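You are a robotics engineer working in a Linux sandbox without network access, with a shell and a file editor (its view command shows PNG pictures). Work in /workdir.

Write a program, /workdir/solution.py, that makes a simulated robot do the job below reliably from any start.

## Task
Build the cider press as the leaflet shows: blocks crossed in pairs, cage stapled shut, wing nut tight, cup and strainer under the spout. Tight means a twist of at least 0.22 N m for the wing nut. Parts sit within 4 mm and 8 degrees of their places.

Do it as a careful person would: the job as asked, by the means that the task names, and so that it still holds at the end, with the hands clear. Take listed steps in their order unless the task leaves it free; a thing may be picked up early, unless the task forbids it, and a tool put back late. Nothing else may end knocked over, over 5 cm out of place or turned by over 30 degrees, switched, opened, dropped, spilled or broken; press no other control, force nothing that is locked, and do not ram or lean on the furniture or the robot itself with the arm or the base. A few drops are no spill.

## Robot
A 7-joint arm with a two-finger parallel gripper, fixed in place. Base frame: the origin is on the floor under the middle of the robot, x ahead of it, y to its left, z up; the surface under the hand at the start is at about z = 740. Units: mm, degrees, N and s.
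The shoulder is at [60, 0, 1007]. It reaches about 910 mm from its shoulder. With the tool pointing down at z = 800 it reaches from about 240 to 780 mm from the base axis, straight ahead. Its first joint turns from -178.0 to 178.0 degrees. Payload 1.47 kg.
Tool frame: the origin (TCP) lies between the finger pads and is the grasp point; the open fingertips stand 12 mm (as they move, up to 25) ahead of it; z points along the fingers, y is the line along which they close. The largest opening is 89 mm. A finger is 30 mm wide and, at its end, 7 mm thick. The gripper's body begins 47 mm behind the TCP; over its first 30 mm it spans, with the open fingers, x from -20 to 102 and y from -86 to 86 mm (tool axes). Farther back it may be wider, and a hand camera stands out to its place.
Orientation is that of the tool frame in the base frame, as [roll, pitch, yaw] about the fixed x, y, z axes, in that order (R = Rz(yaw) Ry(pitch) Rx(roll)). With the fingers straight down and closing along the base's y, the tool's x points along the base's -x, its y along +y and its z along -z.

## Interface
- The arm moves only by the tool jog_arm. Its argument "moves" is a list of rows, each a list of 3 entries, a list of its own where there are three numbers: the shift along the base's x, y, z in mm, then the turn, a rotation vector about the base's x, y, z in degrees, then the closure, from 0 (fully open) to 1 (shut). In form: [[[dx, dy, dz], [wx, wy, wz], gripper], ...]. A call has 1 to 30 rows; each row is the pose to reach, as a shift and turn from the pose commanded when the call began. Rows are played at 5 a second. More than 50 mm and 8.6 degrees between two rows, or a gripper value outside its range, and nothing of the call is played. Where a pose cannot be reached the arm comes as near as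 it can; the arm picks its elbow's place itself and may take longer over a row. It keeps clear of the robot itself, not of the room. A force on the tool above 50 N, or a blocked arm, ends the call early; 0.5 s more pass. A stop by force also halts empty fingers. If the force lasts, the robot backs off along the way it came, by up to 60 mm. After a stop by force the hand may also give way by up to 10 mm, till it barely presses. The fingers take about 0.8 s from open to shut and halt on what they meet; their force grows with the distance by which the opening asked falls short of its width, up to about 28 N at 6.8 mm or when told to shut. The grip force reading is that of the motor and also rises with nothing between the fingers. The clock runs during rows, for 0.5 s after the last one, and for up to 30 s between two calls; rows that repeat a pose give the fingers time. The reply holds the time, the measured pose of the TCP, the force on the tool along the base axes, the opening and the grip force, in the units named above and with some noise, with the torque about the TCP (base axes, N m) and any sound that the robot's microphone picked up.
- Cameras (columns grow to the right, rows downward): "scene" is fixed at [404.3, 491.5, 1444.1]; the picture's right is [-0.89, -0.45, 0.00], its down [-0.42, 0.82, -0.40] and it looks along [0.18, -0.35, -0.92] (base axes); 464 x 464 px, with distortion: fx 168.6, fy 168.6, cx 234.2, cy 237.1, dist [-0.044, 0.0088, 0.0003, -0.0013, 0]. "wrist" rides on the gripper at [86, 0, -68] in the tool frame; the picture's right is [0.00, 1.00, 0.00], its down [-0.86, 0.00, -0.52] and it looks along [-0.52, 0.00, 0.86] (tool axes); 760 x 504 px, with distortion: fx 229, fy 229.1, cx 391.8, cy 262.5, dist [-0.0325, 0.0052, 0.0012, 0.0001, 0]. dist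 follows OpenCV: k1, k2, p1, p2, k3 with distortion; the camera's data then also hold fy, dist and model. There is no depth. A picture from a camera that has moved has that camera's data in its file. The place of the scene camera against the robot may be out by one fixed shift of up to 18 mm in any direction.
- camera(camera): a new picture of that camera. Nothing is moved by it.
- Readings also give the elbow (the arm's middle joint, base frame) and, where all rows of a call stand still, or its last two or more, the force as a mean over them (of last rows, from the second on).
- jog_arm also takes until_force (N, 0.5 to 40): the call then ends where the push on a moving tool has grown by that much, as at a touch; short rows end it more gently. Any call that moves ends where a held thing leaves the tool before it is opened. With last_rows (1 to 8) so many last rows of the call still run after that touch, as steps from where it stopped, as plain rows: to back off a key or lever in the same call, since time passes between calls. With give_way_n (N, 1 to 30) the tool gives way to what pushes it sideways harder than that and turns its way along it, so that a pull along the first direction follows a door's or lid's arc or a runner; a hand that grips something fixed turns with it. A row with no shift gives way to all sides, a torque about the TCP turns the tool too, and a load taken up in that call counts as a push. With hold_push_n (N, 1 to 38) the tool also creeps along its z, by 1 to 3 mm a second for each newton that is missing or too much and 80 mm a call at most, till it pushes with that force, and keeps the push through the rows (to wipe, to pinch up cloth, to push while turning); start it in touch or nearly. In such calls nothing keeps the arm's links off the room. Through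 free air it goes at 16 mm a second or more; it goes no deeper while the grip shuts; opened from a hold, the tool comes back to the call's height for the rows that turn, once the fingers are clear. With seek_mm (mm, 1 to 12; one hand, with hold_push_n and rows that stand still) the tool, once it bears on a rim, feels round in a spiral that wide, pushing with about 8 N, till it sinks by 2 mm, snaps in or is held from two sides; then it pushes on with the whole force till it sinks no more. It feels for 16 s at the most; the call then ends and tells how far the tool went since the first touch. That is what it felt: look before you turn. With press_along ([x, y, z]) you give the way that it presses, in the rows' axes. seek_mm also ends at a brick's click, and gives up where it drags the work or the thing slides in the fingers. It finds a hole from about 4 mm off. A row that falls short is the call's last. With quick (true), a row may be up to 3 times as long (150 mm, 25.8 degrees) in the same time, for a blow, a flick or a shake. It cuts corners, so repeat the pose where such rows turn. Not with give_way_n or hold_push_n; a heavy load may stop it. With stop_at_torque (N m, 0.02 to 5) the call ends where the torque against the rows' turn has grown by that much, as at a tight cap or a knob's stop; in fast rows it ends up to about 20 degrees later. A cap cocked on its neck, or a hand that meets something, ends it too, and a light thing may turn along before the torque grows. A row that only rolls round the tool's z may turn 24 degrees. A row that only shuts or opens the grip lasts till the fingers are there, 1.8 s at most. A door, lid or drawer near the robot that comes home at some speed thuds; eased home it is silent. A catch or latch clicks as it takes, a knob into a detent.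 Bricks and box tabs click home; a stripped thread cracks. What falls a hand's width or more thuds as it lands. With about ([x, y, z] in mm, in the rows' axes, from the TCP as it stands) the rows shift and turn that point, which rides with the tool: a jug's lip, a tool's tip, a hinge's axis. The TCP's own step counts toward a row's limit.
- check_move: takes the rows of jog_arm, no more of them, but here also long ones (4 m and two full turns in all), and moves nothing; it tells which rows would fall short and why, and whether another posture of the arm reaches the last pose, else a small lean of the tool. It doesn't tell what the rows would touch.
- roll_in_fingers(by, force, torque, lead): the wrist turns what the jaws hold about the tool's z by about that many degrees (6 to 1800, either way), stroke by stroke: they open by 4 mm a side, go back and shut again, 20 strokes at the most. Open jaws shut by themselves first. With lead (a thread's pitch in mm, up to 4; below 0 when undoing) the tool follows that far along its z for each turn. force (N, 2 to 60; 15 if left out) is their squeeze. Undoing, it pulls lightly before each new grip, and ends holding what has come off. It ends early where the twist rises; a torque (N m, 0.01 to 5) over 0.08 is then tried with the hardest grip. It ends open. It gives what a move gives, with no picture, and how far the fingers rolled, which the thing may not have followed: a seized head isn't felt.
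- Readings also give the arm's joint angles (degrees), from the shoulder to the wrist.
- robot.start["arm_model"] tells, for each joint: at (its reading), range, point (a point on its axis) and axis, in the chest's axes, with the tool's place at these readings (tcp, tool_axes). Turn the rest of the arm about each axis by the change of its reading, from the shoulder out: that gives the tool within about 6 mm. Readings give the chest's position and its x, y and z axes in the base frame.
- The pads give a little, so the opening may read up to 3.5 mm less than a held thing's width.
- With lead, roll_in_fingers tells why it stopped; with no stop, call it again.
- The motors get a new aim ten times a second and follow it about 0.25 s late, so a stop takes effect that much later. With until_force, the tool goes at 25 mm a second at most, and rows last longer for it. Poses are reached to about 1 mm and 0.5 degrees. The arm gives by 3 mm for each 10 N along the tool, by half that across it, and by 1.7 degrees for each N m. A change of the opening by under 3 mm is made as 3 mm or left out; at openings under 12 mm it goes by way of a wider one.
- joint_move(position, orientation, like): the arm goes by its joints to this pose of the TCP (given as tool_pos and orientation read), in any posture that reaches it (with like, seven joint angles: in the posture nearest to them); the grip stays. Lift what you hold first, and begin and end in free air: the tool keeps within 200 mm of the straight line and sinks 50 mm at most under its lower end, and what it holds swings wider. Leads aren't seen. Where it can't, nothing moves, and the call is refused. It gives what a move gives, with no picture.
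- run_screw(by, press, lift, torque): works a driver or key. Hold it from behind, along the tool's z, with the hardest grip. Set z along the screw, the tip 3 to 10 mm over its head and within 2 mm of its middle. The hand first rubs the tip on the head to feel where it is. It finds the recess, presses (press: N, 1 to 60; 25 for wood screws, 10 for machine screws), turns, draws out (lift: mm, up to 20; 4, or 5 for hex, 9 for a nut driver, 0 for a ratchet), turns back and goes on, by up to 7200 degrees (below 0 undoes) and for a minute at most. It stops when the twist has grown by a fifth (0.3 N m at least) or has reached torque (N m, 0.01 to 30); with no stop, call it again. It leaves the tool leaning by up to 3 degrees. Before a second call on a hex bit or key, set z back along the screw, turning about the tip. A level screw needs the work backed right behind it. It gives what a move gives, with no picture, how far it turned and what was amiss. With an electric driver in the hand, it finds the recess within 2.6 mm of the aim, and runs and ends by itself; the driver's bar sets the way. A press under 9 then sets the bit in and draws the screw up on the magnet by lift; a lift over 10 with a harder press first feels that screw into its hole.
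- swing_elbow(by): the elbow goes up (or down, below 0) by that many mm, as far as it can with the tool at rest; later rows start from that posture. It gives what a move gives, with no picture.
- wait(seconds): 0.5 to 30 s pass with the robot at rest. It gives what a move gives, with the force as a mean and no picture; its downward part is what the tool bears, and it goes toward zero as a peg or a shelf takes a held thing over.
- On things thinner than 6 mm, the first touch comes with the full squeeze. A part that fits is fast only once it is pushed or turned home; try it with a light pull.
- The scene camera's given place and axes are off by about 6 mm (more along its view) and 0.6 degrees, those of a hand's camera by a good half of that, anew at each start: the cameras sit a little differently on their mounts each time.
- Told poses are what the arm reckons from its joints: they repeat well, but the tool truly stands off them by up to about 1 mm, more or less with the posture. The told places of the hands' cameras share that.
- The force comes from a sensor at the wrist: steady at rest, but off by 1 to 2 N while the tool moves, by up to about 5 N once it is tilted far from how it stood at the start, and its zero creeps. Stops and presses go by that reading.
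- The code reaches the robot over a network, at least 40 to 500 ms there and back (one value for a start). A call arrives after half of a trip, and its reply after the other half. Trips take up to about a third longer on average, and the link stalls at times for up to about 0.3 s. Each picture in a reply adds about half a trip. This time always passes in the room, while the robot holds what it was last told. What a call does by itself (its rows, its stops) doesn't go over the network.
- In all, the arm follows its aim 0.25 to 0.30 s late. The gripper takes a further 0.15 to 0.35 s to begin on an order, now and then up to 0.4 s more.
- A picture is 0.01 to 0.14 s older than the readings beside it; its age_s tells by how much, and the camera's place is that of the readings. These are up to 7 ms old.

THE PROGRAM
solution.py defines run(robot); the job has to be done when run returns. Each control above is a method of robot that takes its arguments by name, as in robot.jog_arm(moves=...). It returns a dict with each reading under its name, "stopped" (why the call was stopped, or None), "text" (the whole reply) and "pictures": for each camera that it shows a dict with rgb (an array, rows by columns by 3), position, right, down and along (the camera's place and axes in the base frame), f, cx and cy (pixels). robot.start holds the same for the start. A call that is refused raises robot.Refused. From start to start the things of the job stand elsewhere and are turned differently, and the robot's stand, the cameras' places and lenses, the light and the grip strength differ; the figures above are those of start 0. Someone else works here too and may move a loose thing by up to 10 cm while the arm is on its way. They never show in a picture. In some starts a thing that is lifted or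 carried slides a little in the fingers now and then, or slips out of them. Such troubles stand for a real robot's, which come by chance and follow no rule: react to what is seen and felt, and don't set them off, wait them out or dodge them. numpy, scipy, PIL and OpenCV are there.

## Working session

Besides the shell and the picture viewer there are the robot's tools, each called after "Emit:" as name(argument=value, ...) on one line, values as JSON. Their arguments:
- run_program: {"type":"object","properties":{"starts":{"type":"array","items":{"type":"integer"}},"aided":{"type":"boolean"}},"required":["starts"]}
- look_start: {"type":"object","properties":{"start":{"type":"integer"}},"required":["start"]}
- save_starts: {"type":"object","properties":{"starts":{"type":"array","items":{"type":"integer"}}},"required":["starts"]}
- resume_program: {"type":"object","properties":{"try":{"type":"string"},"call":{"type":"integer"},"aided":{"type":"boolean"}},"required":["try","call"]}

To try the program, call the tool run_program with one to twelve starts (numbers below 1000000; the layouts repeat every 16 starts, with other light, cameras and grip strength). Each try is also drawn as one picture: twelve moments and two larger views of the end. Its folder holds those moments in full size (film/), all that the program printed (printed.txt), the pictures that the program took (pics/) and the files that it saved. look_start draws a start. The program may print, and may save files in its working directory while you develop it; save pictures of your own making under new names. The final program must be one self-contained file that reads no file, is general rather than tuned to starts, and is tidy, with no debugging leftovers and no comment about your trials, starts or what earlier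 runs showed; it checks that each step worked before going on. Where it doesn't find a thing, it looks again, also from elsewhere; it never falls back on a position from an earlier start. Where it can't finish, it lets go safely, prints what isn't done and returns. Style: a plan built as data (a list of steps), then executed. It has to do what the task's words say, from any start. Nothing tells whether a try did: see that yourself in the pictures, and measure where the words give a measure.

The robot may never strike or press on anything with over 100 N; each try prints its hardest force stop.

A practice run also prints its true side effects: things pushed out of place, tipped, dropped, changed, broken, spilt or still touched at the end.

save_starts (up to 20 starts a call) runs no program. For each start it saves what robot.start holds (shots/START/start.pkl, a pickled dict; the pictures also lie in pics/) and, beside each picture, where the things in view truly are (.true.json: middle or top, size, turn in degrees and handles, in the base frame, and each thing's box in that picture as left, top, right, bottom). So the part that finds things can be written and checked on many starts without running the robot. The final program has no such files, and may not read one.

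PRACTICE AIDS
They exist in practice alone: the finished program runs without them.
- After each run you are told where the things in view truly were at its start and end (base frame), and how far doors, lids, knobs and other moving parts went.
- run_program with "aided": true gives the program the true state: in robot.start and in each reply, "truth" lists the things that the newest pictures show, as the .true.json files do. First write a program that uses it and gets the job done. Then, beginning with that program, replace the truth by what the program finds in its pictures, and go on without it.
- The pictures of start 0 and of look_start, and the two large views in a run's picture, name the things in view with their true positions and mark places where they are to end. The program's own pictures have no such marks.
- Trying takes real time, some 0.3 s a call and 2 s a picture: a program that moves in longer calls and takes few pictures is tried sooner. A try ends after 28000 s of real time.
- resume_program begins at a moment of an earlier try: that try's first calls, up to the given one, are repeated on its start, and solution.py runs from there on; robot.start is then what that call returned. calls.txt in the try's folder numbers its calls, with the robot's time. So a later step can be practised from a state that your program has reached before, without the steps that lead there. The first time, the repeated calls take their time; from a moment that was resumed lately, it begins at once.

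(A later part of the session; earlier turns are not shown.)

Emit:
run_program(starts=[47,63,56,64,65,66,67,68,69,70,71,72])

```text
start 47: the program ran to its end; ended at 3518 s after 1489 calls; force stops 0; side effects: none; picture: runs/027_start47/film.png
truly, at the start (base frame, mm): drain disc middle [463.0, 191.0, 752.0], turned 109.0 degrees; half-moon board middle [469.0, 365.0, 753.0], turned 116.0 degrees; half-moon board middle [611.0, 278.0, 753.0], turned 168.0 degrees; press block middle [363.0, 405.0, 750.0], turned -92.0 degrees; press block middle [410.0, 514.0, 750.0], turned -144.0 degrees; press block middle [298.0, 527.0, 750.0], turned 96.0 degrees; press block middle [524.0, 518.0, 750.0], turned -120.0 degrees; press block middle [639.0, 422.0, 750.0], turned -96.0 degrees; press block middle [726.0, 457.0, 750.0], turned -21.0 degrees; cage half middle [726.0, 39.0, 787.0], turned 173.0 degrees; cage half middle [600.0, -272.0, 787.0], turned -90.0 degrees; cage staple middle [459.0, -556.0, 746.0], turned 62.0 degrees; cage staple middle [673.0, -168.0, 746.0], turned -134.0 degrees; red pressure plate middle [508.0, -388.0, 749.0], turned -65.0 degrees; thrust washer middle [461.0, -489.0, 750.0], turned -106.0 degrees; juice cup middle [371.0, -188.0, 767.0], turned 123.0 degrees
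truly, at the end (base frame, mm): half-moon board middle [511.0, 23.0, 867.0], turned 91.0 degrees; half-moon board middle [508.0, -44.0, 867.0], turned -90.0 degrees; press block middle [538.0, -11.0, 890.0], turned 88.0 degrees; press block middle [512.0, 17.0, 910.0], turned 179.0 degrees; press block middle [482.0, -12.0, 890.0], turned -90.0 degrees; press block middle [510.0, -39.0, 910.0], turned 180.0 degrees; press block middle [482.0, -10.0, 930.0], turned -90.0 degrees; press block middle [538.0, -9.0, 930.0], turned -90.0 degrees; cage half middle [511.0, -51.0, 891.0], turned -90.0 degrees; cage half middle [511.0, 32.0, 891.0], turned 90.0 degrees; cage staple middle [602.0, -10.0, 926.0], turned -91.0 degrees; cage staple middle [769.0, -19.0, 758.0], turned -120.0 degrees; red pressure plate middle [508.0, -388.0, 749.0], turned -65.0 degrees; thrust washer middle [461.0, -489.0, 750.0], turned -106.0 degrees; juice cup middle [371.0, -188.0, 767.0], turned 123.0 degrees; juice strainer middle [384.0, -399.0, 748.0], turned -146.0 degrees
staple 1: it slipped out of the fingers
staple 1: the staple isn't to be found
staple 1: the staple isn't to be found
staple 1: the staple isn't to be found
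staple 1: the staple isn't to be found
staple 1: the staple isn't where it was seen
staple 1: it slipped out of the fingers
staple 2: the staple isn't to be found
staple 2: the staple isn't to be found
staple 2: the staple isn't to be found
staple 2: the staple isn't to be found
staple 2: the staple isn't to be found
staple 2: the staple isn't to be found
staple 2: there is no safe grip on the staple
staple 2: the grip on the staple failed
staple 2: the grip on the staple failed
staple 2: the grip on the staple failed
staple 2: the grip on the staple failed
staple 2: there is no safe grip on the staple
staple 2: the staple isn't to be found
staple 2: the staple isn't to be found
staple 2: the staple isn't to be found
staple 2: the staple isn't to be found
staple 2: there is no safe grip on the staple
staple 2: the staple isn't to be found
staple 2: the staple isn't where it was seen
staple 2: the staple isn't to be found
staple 2: the staple isn't to be found
staple 2: there is no safe grip on the staple
staple 2: the staple isn't to be found
staple 2: the staple isn't to be found
staple 2: the staple isn't to be found
staple 2: the staple isn't where it was seen
staple 2: the staple isn't to be found
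staple 2: the staple isn't to be found
staple 2: the staple isn't to be found
staple 2: the staple isn't to be found
staple 2: the staple isn't to be found
staple 2: the staple isn't to be found
staple 2: the staple isn't where it was seen
staple 2: the staple isn't to be found
staple 2: the staple isn't to be found
staple 2: the staple isn't to be found
staple 2: the staple isn't to be found
staple 2: the staple isn't to be found
staple 2: the staple isn't to be found
staple 2: the staple isn't to be found
not done: staple 2, pressure plate, washer, wing nut, wing nut tight, cup, strainer

start 63: the program ran to its end; ended at 3625 s after 1418 calls; force stops 0; side effects: none; picture: runs/027_start63/film.png
truly, at the start (base frame, mm): drain disc middle [462.0, 191.0, 752.0], turned 109.0 degrees; half-moon board middle [469.0, 365.0, 753.0], turned 116.0 degrees; half-moon board middle [611.0, 278.0, 753.0], turned 168.0 degrees; press block middle [362.0, 405.0, 750.0], turned -92.0 degrees; press block middle [410.0, 514.0, 750.0], turned -144.0 degrees; press block middle [298.0, 527.0, 750.0], turned 96.0 degrees; press block middle [524.0, 519.0, 750.0], turned -120.0 degrees; press block middle [639.0, 422.0, 750.0], turned -96.0 degrees; press block middle [726.0, 457.0, 750.0], turned -21.0 degrees; cage half middle [726.0, 40.0, 787.0], turned 173.0 degrees; cage half middle [600.0, -272.0, 787.0], turned -90.0 degrees; cage staple middle [459.0, -556.0, 746.0], turned 62.0 degrees; cage staple middle [673.0, -168.0, 746.0], turned -134.0 degrees; red pressure plate middle [508.0, -388.0, 749.0], turned -65.0 degrees; thrust washer middle [461.0, -489.0, 750.0], turned -106.0 degrees; juice cup middle [371.0, -188.0, 767.0], turned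 123.0 degrees
truly, at the end (base frame, mm): half-moon board middle [507.0, 26.0, 867.0], turned 92.0 degrees; half-moon board middle [512.0, -43.0, 867.0], turned -88.0 degrees; press block middle [510.0, 20.0, 910.0], turned -177.0 degrees; press block middle [481.0, -10.0, 890.0], turned 93.0 degrees; press block middle [510.0, -37.0, 910.0], turned -178.0 degrees; press block middle [482.0, -9.0, 930.0], turned -88.0 degrees; press block middle [536.0, -7.0, 930.0], turned -88.0 degrees; cage half middle [505.0, -56.0, 891.0], turned -90.0 degrees; cage half middle [511.0, 31.0, 891.0], turned 89.0 degrees; cage staple middle [696.0, 139.0, 758.0], turned 61.0 degrees; cage staple middle [599.0, -13.0, 926.0], turned -102.0 degrees; red pressure plate middle [508.0, -388.0, 749.0], turned -65.0 degrees; thrust washer middle [461.0, -489.0, 750.0], turned -106.0 degrees; juice cup middle [371.0, -188.0, 767.0], turned 123.0 degrees; juice strainer middle [384.0, -399.0, 748.0], turned -146.0 degrees; wing nut middle [550.0, -548.0, 758.0], turned -161.0 degrees
half-moon board 1: the half-moon board isn't where it was seen
staple 1: it slipped out of the fingers
staple 1: there is no safe grip on the staple
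staple 2: it slipped out of the fingers
staple 2: it slipped out of the fingers
staple 2: the staple isn't to be found
staple 2: the staple isn't to be found
staple 2: the staple isn't where it was seen
staple 2: the staple isn't to be found
staple 2: the staple isn't to be found
staple 2: the staple isn't to be found
staple 2: the staple isn't to be found
staple 2: the staple isn't to be found
staple 2: the staple isn't to be found
staple 2: the staple isn't to be found
staple 2: the staple isn't to be found
staple 2: the staple isn't to be found
staple 2: the staple isn't to be found
staple 2: the staple isn't to be found
staple 2: the staple isn't to be found
staple 2: the staple isn't to be found
staple 2: the staple isn't to be found
staple 2: the staple isn't to be found
staple 2: the staple isn't to be found
staple 2: the staple isn't to be found
staple 2: the staple isn't to be found
staple 2: the staple isn't to be found
staple 2: the grip on the staple failed
staple 2: the staple isn't where it was seen
staple 2: the staple isn't to be found
staple 2: the staple isn't to be found
staple 2: the grip on the staple failed
staple 2: there is no safe grip on the staple
staple 2: the staple isn't to be found
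staple 2: the staple isn't to be found
staple 2: the staple isn't to be found
staple 2: the staple isn't to be found
staple 2: the staple isn't to be found
staple 2: the staple isn't to be found
staple 2: the staple isn't to be found
staple 2: the staple isn't to be found
staple 2: the staple isn't to be found
not done: staple 2, pressure plate, washer, wing nut, wing nut tight, cup, strainer

start 56: the program ran to its end; ended at 1322 s after 693 calls; force stops 0; side effects: none; picture: runs/027_start56/film.png
truly, at the start (base frame, mm): drain disc middle [332.0, 183.0, 752.0], turned -93.0 degrees; half-moon board middle [350.0, 306.0, 753.0], turned -90.0 degrees; half-moon board middle [525.0, 257.0, 753.0], turned -94.0 degrees; press block middle [306.0, 399.0, 750.0], turned -179.0 degrees; press block middle [375.0, 492.0, 750.0], turned -105.0 degrees; press block middle [636.0, 436.0, 750.0], turned 84.0 degrees; press block middle [496.0, 476.0, 750.0], turned -45.0 degrees; press block middle [796.0, 154.0, 750.0], turned -147.0 degrees; press block middle [535.0, 380.0, 750.0], turned 178.0 degrees; cage half middle [534.0, 130.0, 787.0], turned 76.0 degrees; cage half middle [633.0, -54.0, 787.0], turned 24.0 degrees; cage staple middle [437.0, -563.0, 746.0], turned 9.0 degrees; cage staple middle [533.0, -352.0, 746.0], turned -107.0 degrees; red pressure plate middle [329.0, -409.0, 749.0], turned 97.0 degrees; thrust washer middle [313.0, -525.0, 750.0], turned -59.0 degrees; juice cup middle [342.0, -270.0, 767.0], turned 79.0 degrees
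truly, at the end (base frame, mm): half-moon board middle [460.0, -94.0, 867.0], turned -89.0 degrees; press block middle [431.0, -60.0, 930.0], turned -90.0 degrees; press block middle [461.0, -89.0, 910.0], turned 1.0 degrees; press block middle [487.0, -60.0, 930.0], turned 90.0 degrees; press block middle [461.0, -32.0, 910.0], turned -180.0 degrees; cage half middle [461.0, -19.0, 891.0], turned 90.0 degrees; cage half middle [461.0, -102.0, 891.0], turned -90.0 degrees; cage staple middle [369.0, -61.0, 926.0], turned -91.0 degrees; cage staple middle [551.0, -60.0, 926.0], turned -90.0 degrees; red pressure plate middle [460.0, -60.0, 949.0], turned 97.0 degrees; thrust washer middle [459.0, -61.0, 960.0], turned -60.0 degrees; juice cup middle [460.0, -205.0, 783.0], turned -90.0 degrees; juice strainer middle [460.0, -192.0, 810.0], turned -6.0 degrees; wing nut middle [460.0, -60.0, 980.0], turned -132.0 degrees; staple holder middle [579.0, -470.0, 756.0], turned -90.0 degrees
drain disc: the drain disc isn't where it was seen
block 6: it slipped out of the fingers
staple 2: it slipped out of the fingers
the wing nut is tight, -0.5 mm from the height that the leaflet gives it
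the cider press is built

start 64: the program ran to its end; ended at 1413 s after 765 calls; force stops 0; side effects: none; picture: runs/027_start64/film.png
truly, at the start (base frame, mm): drain disc middle [372.0, 309.0, 752.0], turned -131.0 degrees; half-moon board middle [335.0, 476.0, 753.0], turned -71.0 degrees; half-moon board middle [620.0, 415.0, 753.0], turned -69.0 degrees; press block middle [312.0, 597.0, 750.0], turned -106.0 degrees; press block middle [609.0, 553.0, 750.0], turned 90.0 degrees; press block middle [532.0, 255.0, 750.0], turned 117.0 degrees; press block middle [480.0, 608.0, 750.0], turned -95.0 degrees; press block middle [556.0, 605.0, 750.0], turned -100.0 degrees; press block middle [421.0, 598.0, 750.0], turned -108.0 degrees; cage half middle [671.0, 176.0, 787.0], turned -32.0 degrees; cage half middle [502.0, -143.0, 787.0], turned -77.0 degrees; cage staple middle [622.0, 20.0, 746.0], turned -90.0 degrees; cage staple middle [422.0, -407.0, 746.0], turned 127.0 degrees; red pressure plate middle [371.0, -278.0, 749.0], turned 67.0 degrees; thrust washer middle [304.0, -382.0, 750.0], turned -106.0 degrees; juice cup middle [342.0, -155.0, 767.0], turned -73.0 degrees
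truly, at the end (base frame, mm): half-moon board middle [458.0, 58.0, 867.0], turned -91.0 degrees; press block middle [433.0, 91.0, 930.0], turned 88.0 degrees; press block middle [459.0, 63.0, 910.0], turned 178.0 degrees; press block middle [488.0, 90.0, 930.0], turned -93.0 degrees; press block middle [461.0, 118.0, 910.0], turned 178.0 degrees; cage half middle [459.0, 49.0, 891.0], turned -90.0 degrees; cage half middle [459.0, 132.0, 891.0], turned 90.0 degrees; cage staple middle [368.0, 91.0, 926.0], turned -90.0 degrees; cage staple middle [549.0, 91.0, 926.0], turned 89.0 degrees; red pressure plate middle [461.0, 90.0, 949.0], turned 66.0 degrees; thrust washer middle [460.0, 90.0, 960.0], turned -115.0 degrees; juice cup middle [460.0, -53.0, 783.0], turned -90.0 degrees; juice strainer middle [461.0, -42.0, 810.0], turned -74.0 degrees; wing nut middle [460.0, 90.0, 980.0], turned 49.0 degrees; staple holder middle [580.0, -320.0, 756.0], turned -90.0 degrees; cider press leaflet middle [774.0, -255.0, 873.0], turned -90.0 degrees
cage half 2: the cage half doesn't go into its place
staple 2: the staple has slid too far in the fingers
staple 2: it slipped out of the fingers
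the wing nut is tight, -0.2 mm from the height that the leaflet gives it
the cider press is built

start 65: the program ran to its end; ended at 1496 s after 686 calls; force stops 0; side effects: none; picture: runs/027_start65/film.png
truly, at the start (base frame, mm): drain disc middle [272.0, 129.0, 752.0], turned -13.0 degrees; half-moon board middle [279.0, 286.0, 753.0], turned -88.0 degrees; half-moon board middle [463.0, 490.0, 753.0], turned 130.0 degrees; press block middle [482.0, 367.0, 750.0], turned -26.0 degrees; press block middle [294.0, 508.0, 750.0], turned -2.0 degrees; press block middle [276.0, 412.0, 750.0], turned -179.0 degrees; press block middle [519.0, 147.0, 750.0], turned -18.0 degrees; press block middle [706.0, 310.0, 750.0], turned -3.0 degrees; press block middle [707.0, 161.0, 750.0], turned -166.0 degrees; cage half middle [583.0, -61.0, 787.0], turned 7.0 degrees; cage half middle [343.0, -310.0, 787.0], turned 81.0 degrees; cage staple middle [398.0, -522.0, 746.0], turned -135.0 degrees; cage staple middle [565.0, -389.0, 746.0], turned 120.0 degrees; red pressure plate middle [527.0, -581.0, 749.0], turned 40.0 degrees; thrust washer middle [297.0, -582.0, 750.0], turned -121.0 degrees; juice cup middle [255.0, -135.0, 767.0], turned 142.0 degrees
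truly, at the end (base frame, mm): half-moon board middle [411.0, -95.0, 867.0], turned -90.0 degrees; press block middle [411.0, -32.0, 910.0], turned 1.0 degrees; press block middle [411.0, -88.0, 910.0], turned 0.0 degrees; press block middle [438.0, -60.0, 930.0], turned -91.0 degrees; press block middle [383.0, -60.0, 930.0], turned 90.0 degrees; cage half middle [411.0, -19.0, 891.0], turned 90.0 degrees; cage half middle [411.0, -101.0, 891.0], turned -90.0 degrees; cage staple middle [502.0, -61.0, 926.0], turned 90.0 degrees; cage staple middle [321.0, -60.0, 926.0], turned -90.0 degrees; red pressure plate middle [410.0, -60.0, 949.0], turned 10.0 degrees; thrust washer middle [411.0, -61.0, 960.0], turned -112.0 degrees; juice cup middle [411.0, -204.0, 783.0], turned -90.0 degrees; juice strainer middle [411.0, -193.0, 810.0], turned 45.0 degrees; wing nut middle [410.0, -60.0, 980.0], turned 50.0 degrees; staple holder middle [529.0, -469.0, 756.0], turned -90.0 degrees
cage half 1: the cage half isn't where it was seen
the wing nut is tight, 0.6 mm from the height that the leaflet gives it
the cider press is built

start 66: the program ran to its end; ended at 1284 s after 688 calls; force stops 0; side effects: none; picture: runs/027_start66/film.png
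truly, at the start (base frame, mm): drain disc middle [299.0, 283.0, 752.0], turned -154.0 degrees; half-moon board middle [494.0, 277.0, 753.0], turned 46.0 degrees; half-moon board middle [674.0, 545.0, 753.0], turned -151.0 degrees; press block middle [341.0, 470.0, 750.0], turned -89.0 degrees; press block middle [285.0, 547.0, 750.0], turned 83.0 degrees; press block middle [469.0, 466.0, 750.0], turned 153.0 degrees; press block middle [373.0, 656.0, 750.0], turned 32.0 degrees; press block middle [479.0, 567.0, 750.0], turned 4.0 degrees; press block middle [633.0, 378.0, 750.0], turned -175.0 degrees; cage half middle [683.0, 264.0, 787.0], turned 76.0 degrees; cage half middle [528.0, -160.0, 787.0], turned 109.0 degrees; cage staple middle [650.0, 35.0, 746.0], turned 141.0 degrees; cage staple middle [471.0, -403.0, 746.0], turned -178.0 degrees; red pressure plate middle [359.0, -312.0, 749.0], turned -178.0 degrees; thrust washer middle [389.0, -448.0, 750.0], turned -68.0 degrees; juice cup middle [319.0, 41.0, 767.0], turned 15.0 degrees
truly, at the end (base frame, mm): half-moon board middle [460.0, 124.0, 867.0], turned 89.0 degrees; half-moon board middle [460.0, 56.0, 867.0], turned -90.0 degrees; press block middle [462.0, 118.0, 910.0], turned 180.0 degrees; press block middle [488.0, 90.0, 930.0], turned 90.0 degrees; press block middle [432.0, 89.0, 930.0], turned 90.0 degrees; press block middle [460.0, 61.0, 910.0], turned 180.0 degrees; cage half middle [461.0, 48.0, 891.0], turned -90.0 degrees; cage half middle [461.0, 131.0, 891.0], turned 90.0 degrees; cage staple middle [369.0, 90.0, 926.0], turned 90.0 degrees; cage staple middle [552.0, 90.0, 926.0], turned 89.0 degrees; red pressure plate middle [460.0, 89.0, 949.0], turned -178.0 degrees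; thrust washer middle [460.0, 90.0, 960.0], turned -66.0 degrees; juice cup middle [460.0, -53.0, 783.0], turned -90.0 degrees; juice strainer middle [461.0, -42.0, 810.0], turned -95.0 degrees; wing nut middle [460.0, 90.0, 980.0], turned 50.0 degrees; staple holder middle [579.0, -320.0, 756.0], turned -90.0 degrees
half-moon board 2: the grip on the half-moon board failed
the wing nut is tight, -2.3 mm from the height that the leaflet gives it
the cider press is built

start 67: the program ran to its end; ended at 1148 s after 624 calls; force stops 0; side effects: none; picture: runs/027_start67/film.png
truly, at the start (base frame, mm): drain disc middle [293.0, 224.0, 752.0], turned 19.0 degrees; half-moon board middle [283.0, 392.0, 753.0], turned -94.0 degrees; half-moon board middle [471.0, 368.0, 753.0], turned 130.0 degrees; press block middle [247.0, 520.0, 750.0], turned -108.0 degrees; press block middle [303.0, 613.0, 750.0], turned -89.0 degrees; press block middle [345.0, 498.0, 750.0], turned -37.0 degrees; press block middle [591.0, 557.0, 750.0], turned 32.0 degrees; press block middle [503.0, 560.0, 750.0], turned -85.0 degrees; press block middle [687.0, 392.0, 750.0], turned 100.0 degrees; cage half middle [662.0, 184.0, 787.0], turned -25.0 degrees; cage half middle [494.0, -190.0, 787.0], turned -69.0 degrees; cage staple middle [238.0, -500.0, 746.0], turned 26.0 degrees; cage staple middle [421.0, -491.0, 746.0], turned 108.0 degrees; red pressure plate middle [402.0, -354.0, 749.0], turned 103.0 degrees; thrust washer middle [242.0, -435.0, 750.0], turned -119.0 degrees; juice cup middle [309.0, -224.0, 767.0], turned -138.0 degrees
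truly, at the end (base frame, mm): half-moon board middle [411.0, 6.0, 867.0], turned -90.0 degrees; press block middle [410.0, 68.0, 910.0], turned 179.0 degrees; press block middle [438.0, 39.0, 930.0], turned 89.0 degrees; press block middle [410.0, 12.0, 910.0], turned 179.0 degrees; press block middle [382.0, 41.0, 930.0], turned 90.0 degrees; cage half middle [410.0, -2.0, 891.0], turned -90.0 degrees; cage half middle [410.0, 82.0, 891.0], turned 90.0 degrees; cage staple middle [501.0, 40.0, 926.0], turned 90.0 degrees; cage staple middle [319.0, 41.0, 926.0], turned 89.0 degrees; red pressure plate middle [409.0, 39.0, 949.0], turned 112.0 degrees; thrust washer middle [410.0, 39.0, 960.0], turned -112.0 degrees; juice cup middle [409.0, -104.0, 783.0], turned -91.0 degrees; juice strainer middle [410.0, -91.0, 810.0], turned 84.0 degrees; wing nut middle [410.0, 40.0, 980.0], turned -126.0 degrees; staple holder middle [530.0, -370.0, 756.0], turned -90.0 degrees
the wing nut is tight, -0.8 mm from the height that the leaflet gives it
the cider press is built

start 68: the program ran to its end; ended at 1150 s after 583 calls; force stops 0; side effects: none; picture: runs/027_start68/film.png
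truly, at the start (base frame, mm): drain disc middle [323.0, 186.0, 752.0], turned -85.0 degrees; half-moon board middle [590.0, 499.0, 753.0], turned -72.0 degrees; half-moon board middle [478.0, 298.0, 753.0], turned -144.0 degrees; press block middle [339.0, 363.0, 750.0], turned -97.0 degrees; press block middle [291.0, 490.0, 750.0], turned -108.0 degrees; press block middle [374.0, 541.0, 750.0], turned -82.0 degrees; press block middle [424.0, 495.0, 750.0], turned -95.0 degrees; press block middle [658.0, 285.0, 750.0], turned -12.0 degrees; press block middle [805.0, 285.0, 750.0], turned 146.0 degrees; cage half middle [699.0, 31.0, 787.0], turned 87.0 degrees; cage half middle [594.0, -187.0, 787.0], turned -43.0 degrees; cage staple middle [470.0, -408.0, 746.0], turned -73.0 degrees; cage staple middle [479.0, -336.0, 746.0], turned 99.0 degrees; red pressure plate middle [291.0, -366.0, 749.0], turned 38.0 degrees; thrust washer middle [394.0, -364.0, 750.0], turned -100.0 degrees; juice cup middle [406.0, -219.0, 768.0], turned 83.0 degrees
truly, at the end (base frame, mm): half-moon board middle [460.0, -44.0, 867.0], turned -90.0 degrees; press block middle [460.0, -38.0, 910.0], turned -179.0 degrees; press block middle [459.0, 18.0, 910.0], turned -180.0 degrees; press block middle [432.0, -11.0, 930.0], turned 91.0 degrees; press block middle [488.0, -11.0, 930.0], turned 90.0 degrees; cage half middle [461.0, -51.0, 891.0], turned -90.0 degrees; cage half middle [461.0, 32.0, 891.0], turned 90.0 degrees; cage staple middle [370.0, -10.0, 926.0], turned 90.0 degrees; cage staple middle [551.0, -9.0, 926.0], turned -90.0 degrees; red pressure plate middle [460.0, -10.0, 949.0], turned 38.0 degrees; thrust washer middle [460.0, -11.0, 960.0], turned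 -101.0 degrees; juice cup middle [460.0, -154.0, 783.0], turned -90.0 degrees; juice strainer middle [459.0, -142.0, 810.0], turned -159.0 degrees; wing nut middle [460.0, -10.0, 980.0], turned 69.0 degrees; washer peg middle [394.0, -364.0, 748.0], turned -100.0 degrees; staple holder middle [580.0, -420.0, 756.0], turned -90.0 degrees
the wing nut is tight, -0.8 mm from the height that the leaflet gives it
the cider press is built

start 69: the program ran to its end; ended at 1194 s after 633 calls; force stops 0; side effects: none; picture: runs/027_start69/film.png
truly, at the start (base frame, mm): drain disc middle [331.0, 29.0, 752.0], turned -87.0 degrees; half-moon board middle [347.0, 158.0, 753.0], turned -86.0 degrees; half-moon board middle [547.0, 174.0, 753.0], turned -90.0 degrees; press block middle [320.0, 281.0, 750.0], turned -141.0 degrees; press block middle [370.0, 372.0, 750.0], turned 13.0 degrees; press block middle [536.0, 95.0, 750.0], turned 172.0 degrees; press block middle [789.0, 85.0, 750.0], turned 28.0 degrees; press block middle [516.0, 274.0, 750.0], turned -73.0 degrees; press block middle [660.0, 368.0, 750.0], turned 107.0 degrees; cage half middle [661.0, -63.0, 787.0], turned 101.0 degrees; cage half middle [610.0, -253.0, 787.0], turned 155.0 degrees; cage staple middle [327.0, -443.0, 746.0], turned -2.0 degrees; cage staple middle [491.0, -663.0, 746.0], turned -25.0 degrees; red pressure plate middle [345.0, -540.0, 749.0], turned -115.0 degrees; thrust washer middle [455.0, -581.0, 750.0], turned -105.0 degrees; juice cup middle [518.0, -488.0, 767.0], turned -81.0 degrees
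truly, at the end (base frame, mm): drain disc middle [460.0, -210.0, 856.0], turned -147.0 degrees; half-moon board middle [461.0, -245.0, 867.0], turned -90.0 degrees; half-moon board middle [459.0, -176.0, 867.0], turned 90.0 degrees; press block middle [461.0, -238.0, 910.0], turned 180.0 degrees; press block middle [432.0, -208.0, 890.0], turned -90.0 degrees; press block middle [488.0, -210.0, 930.0], turned -90.0 degrees; press block middle [461.0, -182.0, 910.0], turned 0.0 degrees; press block middle [432.0, -212.0, 930.0], turned 90.0 degrees; cage half middle [462.0, -169.0, 891.0], turned 90.0 degrees; cage half middle [462.0, -252.0, 891.0], turned -90.0 degrees; cage staple middle [553.0, -210.0, 926.0], turned 89.0 degrees; cage staple middle [370.0, -211.0, 926.0], turned -90.0 degrees; red pressure plate middle [460.0, -210.0, 949.0], turned -112.0 degrees; thrust washer middle [460.0, -210.0, 960.0], turned -114.0 degrees; juice cup middle [460.0, -353.0, 783.0], turned -90.0 degrees; juice strainer middle [460.0, -342.0, 810.0], turned -9.0 degrees
the wing nut is tight, -0.1 mm from the height that the leaflet gives it
the cider press is built

start 70: the program ran to its end; ended at 1155 s after 571 calls; force stops 0; side effects: none; picture: runs/027_start70/film.png
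truly, at the start (base frame, mm): drain disc middle [356.0, 100.0, 752.0], turned -17.0 degrees; half-moon board middle [490.0, 450.0, 753.0], turned 85.0 degrees; half-moon board middle [335.0, 284.0, 753.0], turned -163.0 degrees; press block middle [290.0, 434.0, 750.0], turned 75.0 degrees; press block middle [370.0, 475.0, 750.0], turned -87.0 degrees; press block middle [525.0, 326.0, 750.0], turned 165.0 degrees; press block middle [568.0, 168.0, 750.0], turned 162.0 degrees; press block middle [629.0, 470.0, 750.0], turned -82.0 degrees; press block middle [699.0, 198.0, 750.0], turned -172.0 degrees; cage half middle [628.0, 15.0, 787.0], turned -109.0 degrees; cage half middle [510.0, -352.0, 787.0], turned -90.0 degrees; cage staple middle [338.0, -449.0, 746.0], turned 124.0 degrees; cage staple middle [316.0, -692.0, 746.0], turned -132.0 degrees; red pressure plate middle [447.0, -479.0, 749.0], turned -83.0 degrees; thrust washer middle [366.0, -616.0, 750.0], turned -53.0 degrees; juice cup middle [306.0, -273.0, 767.0], turned 0.0 degrees
truly, at the end (base frame, mm): half-moon board middle [460.0, -145.0, 867.0], turned -90.0 degrees; press block middle [461.0, -81.0, 910.0], turned 179.0 degrees; press block middle [462.0, -138.0, 910.0], turned 180.0 degrees; press block middle [489.0, -110.0, 930.0], turned 90.0 degrees; press block middle [433.0, -110.0, 930.0], turned 89.0 degrees; cage half middle [460.0, -69.0, 891.0], turned 90.0 degrees; cage half middle [460.0, -152.0, 891.0], turned -90.0 degrees; cage staple middle [550.0, -110.0, 926.0], turned -91.0 degrees; cage staple middle [369.0, -111.0, 926.0], turned -90.0 degrees; red pressure plate middle [461.0, -111.0, 949.0], turned -83.0 degrees; thrust washer middle [461.0, -111.0,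 960.0], turned -53.0 degrees; juice cup middle [459.0, -254.0, 783.0], turned -90.0 degrees; juice strainer middle [460.0, -242.0, 810.0], turned -10.0 degrees; wing nut middle [460.0, -110.0, 980.0], turned -120.0 degrees; staple holder middle [580.0, -520.0, 756.0], turned -90.0 degrees
the wing nut is tight, 1.1 mm from the height that the leaflet gives it
the cider press is built

start 71: the program ran to its end; ended at 1305 s after 682 calls; force stops 0; side effects: none; picture: runs/027_start71/film.png
truly, at the start (base frame, mm): drain disc middle [266.0, 214.0, 752.0], turned 120.0 degrees; half-moon board middle [312.0, 388.0, 753.0], turned -74.0 degrees; half-moon board middle [730.0, 509.0, 753.0], turned 49.0 degrees; press block middle [462.0, 346.0, 750.0], turned -11.0 degrees; press block middle [223.0, 504.0, 750.0], turned -90.0 degrees; press block middle [441.0, 209.0, 750.0], turned -3.0 degrees; press block middle [301.0, 607.0, 750.0], turned -78.0 degrees; press block middle [578.0, 580.0, 750.0], turned -121.0 degrees; press block middle [702.0, 270.0, 750.0], turned 133.0 degrees; cage half middle [629.0, 83.0, 787.0], turned -10.0 degrees; cage half middle [455.0, -199.0, 787.0], turned 82.0 degrees; cage staple middle [382.0, -447.0, 746.0], turned -173.0 degrees; cage staple middle [552.0, -103.0, 746.0], turned 143.0 degrees; red pressure plate middle [412.0, -317.0, 749.0], turned -81.0 degrees; juice cup middle [263.0, -43.0, 767.0], turned 77.0 degrees; juice strainer middle [310.0, -297.0, 748.0], turned -92.0 degrees
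truly, at the end (base frame, mm): half-moon board middle [411.0, 74.0, 867.0], turned 91.0 degrees; half-moon board middle [411.0, 6.0, 867.0], turned -90.0 degrees; press block middle [412.0, 68.0, 910.0], turned 0.0 degrees; press block middle [411.0, 12.0, 910.0], turned -180.0 degrees; press block middle [438.0, 41.0, 930.0], turned -90.0 degrees; press block middle [383.0, 40.0, 930.0], turned -90.0 degrees; cage half middle [411.0, -1.0, 891.0], turned -90.0 degrees; cage half middle [411.0, 82.0, 891.0], turned 90.0 degrees; cage staple middle [321.0, 41.0, 926.0], turned 89.0 degrees; cage staple middle [502.0, 40.0, 926.0], turned 89.0 degrees; red pressure plate middle [410.0, 40.0, 949.0], turned -81.0 degrees; thrust washer middle [410.0, 40.0, 960.0], turned -81.0 degrees; juice cup middle [411.0, -105.0, 783.0], turned -90.0 degrees; juice strainer middle [411.0, -94.0, 810.0], turned -92.0 degrees; wing nut middle [410.0, 40.0, 980.0], turned -123.0 degrees; staple holder middle [530.0, -370.0, 756.0], turned -90.0 degrees
half-moon board 2: it slipped out of the fingers
staple 2: it slipped out of the fingers
the wing nut is tight, 0.2 mm from the height that the leaflet gives it
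the cider press is built

start 72: the program ran to its end; ended at 1138 s after 636 calls; force stops 0; side effects: none; picture: runs/027_start72/film.png
truly, at the start (base frame, mm): drain disc middle [332.0, 183.0, 752.0], turned -93.0 degrees; half-moon board middle [350.0, 306.0, 753.0], turned -90.0 degrees; half-moon board middle [525.0, 257.0, 753.0], turned -94.0 degrees; press block middle [306.0, 399.0, 750.0], turned -179.0 degrees; press block middle [375.0, 492.0, 750.0], turned -105.0 degrees; press block middle [636.0, 436.0, 750.0], turned 84.0 degrees; press block middle [496.0, 476.0, 750.0], turned -45.0 degrees; press block middle [796.0, 154.0, 750.0], turned -147.0 degrees; press block middle [535.0, 380.0, 750.0], turned 178.0 degrees; cage half middle [534.0, 130.0, 787.0], turned 76.0 degrees; cage half middle [633.0, -54.0, 787.0], turned 24.0 degrees; cage staple middle [437.0, -563.0, 746.0], turned 9.0 degrees; cage staple middle [533.0, -352.0, 746.0], turned -107.0 degrees; red pressure plate middle [329.0, -409.0, 749.0], turned 97.0 degrees; thrust washer middle [313.0, -525.0, 750.0], turned -59.0 degrees; juice cup middle [342.0, -270.0, 767.0], turned 79.0 degrees
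truly, at the end (base frame, mm): half-moon board middle [460.0, -94.0, 867.0], turned -90.0 degrees; press block middle [432.0, -60.0, 930.0], turned -90.0 degrees; press block middle [460.0, -88.0, 910.0], turned 1.0 degrees; press block middle [488.0, -60.0, 930.0], turned 90.0 degrees; press block middle [460.0, -32.0, 910.0], turned -179.0 degrees; cage half middle [461.0, -18.0, 891.0], turned 90.0 degrees; cage half middle [461.0, -101.0, 891.0], turned -90.0 degrees; cage staple middle [370.0, -59.0, 926.0], turned -90.0 degrees; cage staple middle [551.0, -60.0, 926.0], turned -90.0 degrees; red pressure plate middle [460.0, -60.0, 949.0], turned 97.0 degrees; thrust washer middle [459.0, -61.0, 960.0], turned -67.0 degrees; juice cup middle [460.0, -204.0, 783.0], turned -90.0 degrees; juice strainer middle [461.0, -192.0, 810.0], turned -5.0 degrees; wing nut middle [460.0, -60.0, 980.0], turned -127.0 degrees; staple holder middle [580.0, -470.0, 756.0], turned -90.0 degrees
the wing nut is tight, -1.1 mm from the height that the leaflet gives it
the cider press is built
```

```bash
cd /workdir; cp -r src src_027; awk '/STEP staple 1/,0' runs/027_start47/log.txt | grep -E 'STEP|take|SETBACK|LOSE|found|room|SHOVE|placed|stopped' | cut -c1-200 | head -70
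```

```text
[294] STEP staple 1 t=586 real=1272
[298]  take staple [ 664.5 -161.   740.1] -133 lean 0 -> 0 skew 0 w 35 cost 1.1 RELAY
[318]   placed off [-0.  -0.5  0.1] [-0.   0.   0.2]
[322]  take staple [499.6 254.3 739.7] -60 lean -55 -> 35 skew 0 w 35 cost 3.7 
[333]    jog_arm  [ 643.5 -194.2  881.1] F [0.4 0.  0.2] gap 24.3 stopped in row 8: the held thing left the tool; the commanded pose is now the measured one
[333] SETBACK in skim : it slipped out of the fingers
[333]  LOSE staple [ 643.7 -195.5  881.2] t=668
[357] SETBACK in find_again : the staple isn't to be found
[380] SETBACK in find_again : the staple isn't to be found
[403]   found staple [473.3 -70.2 885.6] stance 0 up [-0.  -1.1  9.9] 
[427] SETBACK in find_again : the staple isn't to be found
[450] SETBACK in find_again : the staple isn't to be found
[473]   found staple [ 463.7 -484.7  760.1] stance 2 up [0.  8.7 5. ] 
[473]  take staple [ 464.  -483.5  746. ] 164 lean 35 -> -25 skew 0 w 35 cost 2.0 RELAY
[478] SETBACK in take : the staple isn't where it was seen
[502]   found staple [ 720.1 -131.5  760.2] stance 2 up [0.  8.7 5. ] 
[506]  take staple [ 469.7 -564.3  740.2] 62 lean 0 -> 0 skew 0 w 35 cost 0.0 RELAY
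[530]   placed off [-0.1  0.6 -0. ] [ 0.  -0.   0.3]
[534]  take staple [504.5 391.8 739.6] -149 lean -55 -> 35 skew 0 w 35 cost 4.2 
[543]    jog_arm  [556.2 314.4 819.3] F [-0.4 -0.5  0.1] gap 0.0 stopped in row 6: the held thing left the tool; the commanded pose is now the measured one
[543] SETBACK in skim : it slipped out of the fingers
[543]  LOSE staple [556.2 313.6 819.8] t=1181
[551]   found staple [527.7 339.6 746.1] stance 0 up [-0.  0. 10.] 
[555]   found staple [527.6 339.4 746.1] stance 0 up [-0.  0. 10.] 
[555]  take staple [521.8 350.8 740.1] -153 lean -55 -> 35 skew 0 w 35 cost 4.3 
[575]   placed off [-1.5 -0.4 -0.1] [-0.  -0.   0.4]
[575]  take staple [ 659.  -422.5  782.1] 90 lean 12 -> 12 skew 0 w 35 cost 0.8 
[598]   placed off [ 0.7 -0.2 -0.2] [-0.  -0.  -0.1]
[598] STEP staple 2 t=1290 real=2579
[620] SETBACK in find_again : the staple isn't to be found
[643] SETBACK in find_again : the staple isn't to be found
[666] SETBACK in find_again : the staple isn't to be found
[689] SETBACK in find_again : the staple isn't to be found
[712] SETBACK in find_again : the staple isn't to be found
[735] SETBACK in find_again : the staple isn't to be found
[758]   found staple [ 719.3 -131.1  760.1] stance 2 up [-0.   8.7  5. ] 
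[758]  make room for staple
[758]  SHOVE staple [ 719.3 -131.1  760.1] [ 0. 75.  0.] lean 0
[763]  LOSE staple [703.  -97.  769.2] t=1664
[764] SETBACK in install : there is no safe grip on the staple
[771]   found staple [486.  -56.9 945.3] stance 0 up [ 0.  0. 10.] 
[775]   found staple [484.9 -56.9 945.3] stance 0 up [ 0.  0. 10.] 
[775]  take staple [485.3 -69.6 939.3] 2 lean -55 -> 35 skew 0 w 35 cost 4.2 
[784] SETBACK in grasp : the grip on the staple failed
[789]   found staple [482.4 -57.3 945.3] stance 0 up [ 0.  0. 10.] 
[789]  take staple [482.  -70.1 939.3] -2 lean -50 -> 40 skew 0 w 35 cost 4.7 
[798] SETBACK in grasp : the grip on the staple failed
[803]   found staple [482.6 -56.8 945.4] stance 0 up [ 0.  0. 10.] 
[803]  take staple [482.8 -69.6 939.4] 1 lean -45 -> 45 skew 0 w 35 cost 6.2 
[812] SETBACK in grasp : the grip on the staple failed
[817]   found staple [481.8 -56.7 945.5] stance 0 up [ 0.  0. 10.] 
[817]  take staple [481.1 -69.4 939.5] -3 lean 35 -> -55 skew 0 w 35 cost 10.2 
[826] SETBACK in grasp : the grip on the staple failed
[831]   found staple [482.3 -59.4 945.5] stance 0 up [ 0.  0. 10.] 
[831]  make room for staple
[831] SETBACK in install : there is no safe grip on the staple
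[854] SETBACK in find_again : the staple isn't to be found
[877] SETBACK in find_again : the staple isn't to be found
[900] SETBACK in find_again : the staple isn't to be found
[923] SETBACK in find_again : the staple isn't to be found
[930]   found staple [ 731.9 -129.7  759.5] stance 2 up [-0.8  9.3  3.6] 
[930]  make room for staple
[930]  SHOVE staple [ 731.9 -129.7  759.5] [ 0. 75.  0.] lean 0
[935]  LOSE staple [716.3 -90.2 785.1] t=2099
[936] SETBACK in install : there is no safe grip on the staple
[959] SETBACK in find_again : the staple isn't to be found
[982]   found staple [ 463.9 -484.6  760.1] stance 2 up [-0.   8.7  5. ] 
[982]  take staple [ 464.2 -483.4  746. ] 164 lean 35 -> -25 skew 0 w 35 cost 2.0 RELAY
[987] SETBACK in take : the staple isn't where it was seen
[1011] SETBACK in find_again : the staple isn't to be found
```

```bash
cd /workdir; awk '/STEP staple 1/,0' runs/027_start63/log.txt | grep -E 'STEP|take|SETBACK|LOSE|found|room|SHOVE|placed|stopped' | cut -c1-200 | head -60; cat dev/log.py
```

```text
[290] STEP staple 1 t=648 real=1364
[294]  take staple [ 664.2 -158.8  740. ] -133 lean 0 -> 0 skew 0 w 35 cost 1.2 RELAY
[314]   placed off [-0.1  0.6 -0. ] [ 0.  -0.  -0.1]
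[318]  take staple [559.9 290.4 739.6] -60 lean -55 -> 35 skew 0 w 35 cost 3.7 
[344]   placed off [-1.2  0.  -0.2] [-0.   0.  -0.1]
[344]  take staple [ 659.7 -421.5  781.6] 90 lean 12 -> 12 skew 0 w 35 cost 0.8 
[355]    jog_arm  [ 657.9 -118.1  856.3] F [ 0.1  0.1 -0.1] gap 0.0 stopped in row 9: the held thing left the tool; the commanded pose is now the measured one
[355] SETBACK in skim : it slipped out of the fingers
[355]  LOSE staple [ 658.7 -118.5  856.4] t=794
[363]   found staple [ 657.6 -117.4  748.1] stance 0 up [0.1 1.8 9.8] 
[367]   found staple [ 657.4 -117.1  748.1] stance 0 up [0.1 1.8 9.8] 
[367]  make room for staple
[367]  SHOVE staple [ 657.4 -117.1  748.1] [37.5 65.   0. ] lean 20
[372]  LOSE staple [677.9 -81.  772. ] t=844
[373] SETBACK in install : there is no safe grip on the staple
[380]   found staple [668.9 -57.2 746.4] stance 0 up [-0.  0. 10.] 
[384]   found staple [669.  -57.4 746.4] stance 0 up [-0.  0. 10.] 
[384]  take staple [656.3 -59.5 740.4] -81 lean 10 -> 10 skew 0 w 35 cost 0.8 RELAY
[403]   placed off [-1.1  0.6 -0.1] [ 0.  -0.  -1.2]
[407]   found staple [570.9 296.5 745.6] stance 0 up [-0.  0. 10.] 
[407]  take staple [559.7 290.3 739.5] -61 lean -55 -> 35 skew 0 w 35 cost 3.7 
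[443]   placed off [-0.4  0.1  0. ] [ 0.  -0.  -0.8]
[443]  take staple [ 660.9 -421.4  781.6] 90 lean 12 -> 12 skew 0 w 35 cost 0.8 
[466]   placed off [-0.5  1.   0. ] [-0.  -0.  -2.4]
[466] STEP staple 2 t=1049 real=2069
[470]  take staple [ 469.9 -561.6  740.1] 62 lean 0 -> 0 skew 0 w 35 cost 0.0 RELAY
[480]    jog_arm  [ 686.6 -218.7  866.1] F [ 0.6 -0.5 -1. ] gap 0.0 stopped in row 5: the held thing left the tool; the commanded pose is now the measured one
[480] SETBACK in skim : it slipped out of the fingers
[480]  LOSE staple [ 687.8 -219.1  866.3] t=1084
[488]   found staple [ 664.  -264.5  746.2] stance 0 up [ 0.  0. 10.] 
[492]   found staple [ 663.1 -264.4  746.2] stance 0 up [ 0.  0. 10.] 
[492]  take staple [ 675.1 -259.8  740.2] 111 lean 10 -> 10 skew 0 w 35 cost 0.4 RELAY
[515]   placed off [ 0.   1.6 -0.1] [ 0.  -0.  -0.6]
[519]   found staple [571.2 297.9 745.5] stance 0 up [ 0.  0. 10.] 
[519]  take staple [560.  291.6 739.5] -60 lean -55 -> 35 skew 0 w 35 cost 3.9 
[528]    jog_arm  [691.6  93.6 945.4] F [ 0.2  0.1 -0.6] gap 0.0 stopped in row 15: the held thing left the tool; the commanded pose is now the measured one heard: thud
[528] SETBACK in skim : it slipped out of the fingers
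[528]  LOSE staple [692.6  93.1 945.8] t=1196
[552] SETBACK in find_again : the staple isn't to be found
[575] SETBACK in find_again : the staple isn't to be found
[598]   found staple [475.  -69.9 884.5] stance 0 up [ 0.7 -0.  10. ] 
[602]   found staple [475.5 -70.5 884.5] stance 0 up [ 0.7 -0.  10. ] 
[602]  take staple [471.  -82.5 878.6] -22 lean 66 -> -24 skew 0 w 35 cost 1.8 
[607] SETBACK in take : the staple isn't where it was seen
[631] SETBACK in find_again : the staple isn't to be found
[654] SETBACK in find_again : the staple isn't to be found
[677] SETBACK in find_again : the staple isn't to be found
[700] SETBACK in find_again : the staple isn't to be found
[723] SETBACK in find_again : the staple isn't to be found
[746] SETBACK in find_again : the staple isn't to be found
[769] SETBACK in find_again : the staple isn't to be found
[792] SETBACK in find_again : the staple isn't to be found
[815] SETBACK in find_again : the staple isn't to be found
[838] SETBACK in find_again : the staple isn't to be found
[861] SETBACK in find_again : the staple isn't to be found
[884] SETBACK in find_again : the staple isn't to be found
[907] SETBACK in find_again : the staple isn't to be found
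[930] SETBACK in find_again : the staple isn't to be found
[953]   found staple [ 458.  -484.1  754.4] stance 1 up [-0.   5.   8.7] 
[977] SETBACK in find_again : the staple isn't to be found


# ---- development logging (not part of the final program)
import time, pickle, traceback
np.set_printoptions(precision=1, suppress=True, linewidth=200)
_log = open('log.txt', 'w'); _n = [0]; _T0 = time.time(); _B = [None]
def L(*a): print('[%d]' % _n[0], *a, file=_log, flush=True)
class _Robot:
    def __init__(s, r): s.r, s.start, s.Refused = r, r.start, r.Refused
    def __getattr__(s, name):
        def call(**k):
            try: out = getattr(s.r, name)(**k)
            except s.r.Refused as e:
                _n[0] += 1; L('REFUSED', name, e); raise
            _n[0] += 1
            if name != 'camera':
                extra = {a: b for a, b in k.items() if a not in ('moves', 'position', 'orientation', 'like')}
                snd = [l for l in out['text'].split('\n') if 'sound' in l or 'heard' in l]
                if out['stopped'] or extra or snd or name not in ('jog_arm', 'joint_move') or VERBOSE:
                    L('  ', name, extra or '', np.array(out['tool_pos']), 'F', np.array(out['wrist_force']), 'gap', out['finger_gap'], out['stopped'] or '', *snd)
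            return out
        return call
VERBOSE = False
_names = {id(k.shape): k.name for k in KINDS}
def _draw(view, shape, pose, others, tag):
    p, _ = visible_edges(shape, pose, view, others)
    u = view.project(apply(pose, p)); im = cv2.resize(view.rgb[..., ::-1], None, fx=2, fy=2, interpolation=cv2.INTER_CUBIC)
    for a in (u + 0.5) * 2 - 0.5: cv2.circle(im, (int(round(a[0])), int(round(a[1]))), 1, (0, 255, 0), -1)
    cv2.imwrite('f%03d_%s.jpg' % (_n[0], tag.replace(' ', '_')), im)
_locate = locate
def locate(shape, guess, view, leeway, others, period, *a):
    pose, sup = _locate(shape, guess, view, leeway, others, period, *a)
    d, r = between(guess, pose); nm = _names.get(id(shape))
    L('   locate', nm, d, r, 'sup %.2f' % sup)
    _draw(view, shape, pose, others, str(nm))
    if sup < 0.6 or np.linalg.norm(d) > 4: _keep(view, 'loc', name=nm, guess=guess, pose=pose)
    return pose, sup
_locate_held = locate_held
def locate_held(shape, guess, point, view, others):
    pose, slid = _locate_held(shape, guess, point, view, others)
    nm = _names.get(id(shape)); R = view.tool[:3, :3].T
    L('   held', nm, R @ (apply(pose, point) - apply(guess, point)), R @ between(guess, pose)[1], 'SLID' if slid else '')
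    _draw(view, shape, pose, others, 'held_' + str(nm))
    if slid: _keep(view, 'held', name=nm, guess=guess, pose=pose, point=point)
    return pose, slid
def _pack(view): return dict(rgb=view.rgb, tool=view.tool, mount=view.mount, gap=view.gap, focus=view.focus, centre=view.centre, warp=view.warp)
def _keep(view, tag, **k):
    pickle.dump(dict(view=_pack(view), state=_state(_B[0]), **k), open('k%03d_%s.pkl' % (_n[0], tag), 'wb'))
def _wrap(cls, name, before=None, after=None):
    f = getattr(cls, name)
    def g(self, *a, **k):
        if before: before(self, *a, **k)
        try: out = f(self, *a, **k)
        except Setback as e:
            if not getattr(e, 'told', 0): L('SETBACK in', name, ':', e); e.told = 1
            raise
        if after: after(self, out, *a, **k)
        return out
    setattr(cls, name, g)
def _lean(p): return round(-np.degrees(np.arcsin(p[2, 0])))
def _state(b):
    return dict(things=[(t.kind.name, t.pose, t.sure, t.built) for t in b.scene.things], mount=b.arm.mount, told=b.arm.told_mount, frame=b.scene.frame, offset=b.arm.offset)
def _before_do(b, step):
    _B[0] = b
    L('STEP', step.name, 't=%.0f real=%.0f' % (b.arm.reading['t'], time.time() - _T0)); pickle.dump(_state(b), open('state%03d.pkl' % _n[0], 'wb'))
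def _after_put(b, out, tr, exact=False):
    d, r = between(tr.place.pose(tr.put.angle), b.just_seen.pose); L('  placed off', d, r)
_update = Scene.update
def _upd(sc, view, centre):
    old = [(t, t.pose, t.sure) for t in sc.things]; n = len(sc.things)
    _update(sc, view, centre)
    ch = [(t.kind.name, p[:2, 3], t.pose[:2, 3], s, t.sure) for t, p, s in old if s != t.sure or apart(p, t.pose)[0] > 4] + [('new', t.kind.name, t.pose[:2, 3]) for t in sc.things[n:]]
    if ch: L('   update', *ch); _keep(view, 'upd', centre=centre)
Scene.update = _upd
_wrap(Builder, 'do', _before_do)
_wrap(Builder, 'take', lambda b, th, tr: L(' take', th.kind.name, th.pose[:3, 3], round(yaw_of(th.pose)), 'lean', _lean(tr.take.way[-1]), '->', _lean(tr.put.way[-1]), 'skew', tr.grip.skew, 'w', tr.grip.width, 'cost %.1f' % tr.cost, '' if tr.place.supports else 'RELAY'),
      lambda b, o, th, tr: L('  gap', b.arm.gap, 'of', tr.grip.width))
_wrap(Builder, 'put', None, _after_put)
_wrap(Builder, 'lower', None, lambda b, way, tr: L('  lowered, short by', *between(b.arm.pose, way[-1]), 'offset', b.arm.offset))
for _m in ('install', 'tighten', 'let_go', 'grasp', 'travel', 'put_aside', 'carry'): _wrap(Builder, _m)
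def _after_find(b, o, th):
    if th.falls: L('  found', th.kind.name, th.middle, 'stance', th.kind.stances.index(th.stance), 'up', th.pose[2, :3] * 10, 'way_out' if th.way_out else '')
_wrap(Builder, 'find_again', None, _after_find)
_wrap(Builder, 'make_room', lambda b, th: L(' make room for', th.kind.name))
_wrap(Builder, 'shove', lambda b, th, v, push: L(' SHOVE', th.kind.name, th.middle, push, 'lean', _lean(v.way[-1])))
_wrap(Builder, 'lose', lambda b, th: L(' LOSE', th.kind.name, b.arm.pose[:3, 3], 't=%.0f' % b.arm.reading['t']))
_wrap(Builder, 'skim', None, lambda b, o, r: L('  skim', o, 'q', b.arm.angles))
_wrap(Planner, 'route', None, lambda p, r, st, *a: L('  route', len(r), [int(x[2, 3] - TABLE) for x in r[::3]]) if r else L('  NO ROUTE'))
_search = Scene.search
def _srch(sc, views, frame, half, kinds=KINDS, least=0.8):
    if len(views) > 1 and any(t.fallen for t in sc.things):
        pickle.dump(dict(views=[_pack(v) for v in views], state=_state(_B[0]), frame=frame, half=half, haunts=[(t.kind.name, t.haunts) for t in sc.things if t.fallen]), open('k%03d_fall.pkl' % _n[0], 'wb'))
    _search(sc, views, frame, half, kinds, least)
Scene.search = _srch
_wrap(Builder, 'survey', lambda b, *a: L(' survey', *a))
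_wrap(Builder, 'wring', None, lambda b, o, idle: L('  wring', o, 'idle %.2f twist %.2f' % (idle, b.arm.twist)))
_wrap(Builder, 'prepare', None, lambda b, o, st: L('press', b.press.pose[:3, 3], '%.2f' % yaw_of(b.press.pose), 'mount', *between(np.eye(4), inverse(b.arm.told_mount) @ b.arm.mount), 'offset', b.arm.offset, 'missing', [k.name for k in KINDS if len(b.scene.of(k)) < k.count]))
_run = run
def run(robot):
    try: _run(_Robot(robot))
    except Exception: L(traceback.format_exc()); print('crashed')
    if _B[0]: pickle.dump(_state(_B[0]), open('state_end.pkl', 'wb'))
    L('END real=%.0f' % (time.time() - _T0))
```

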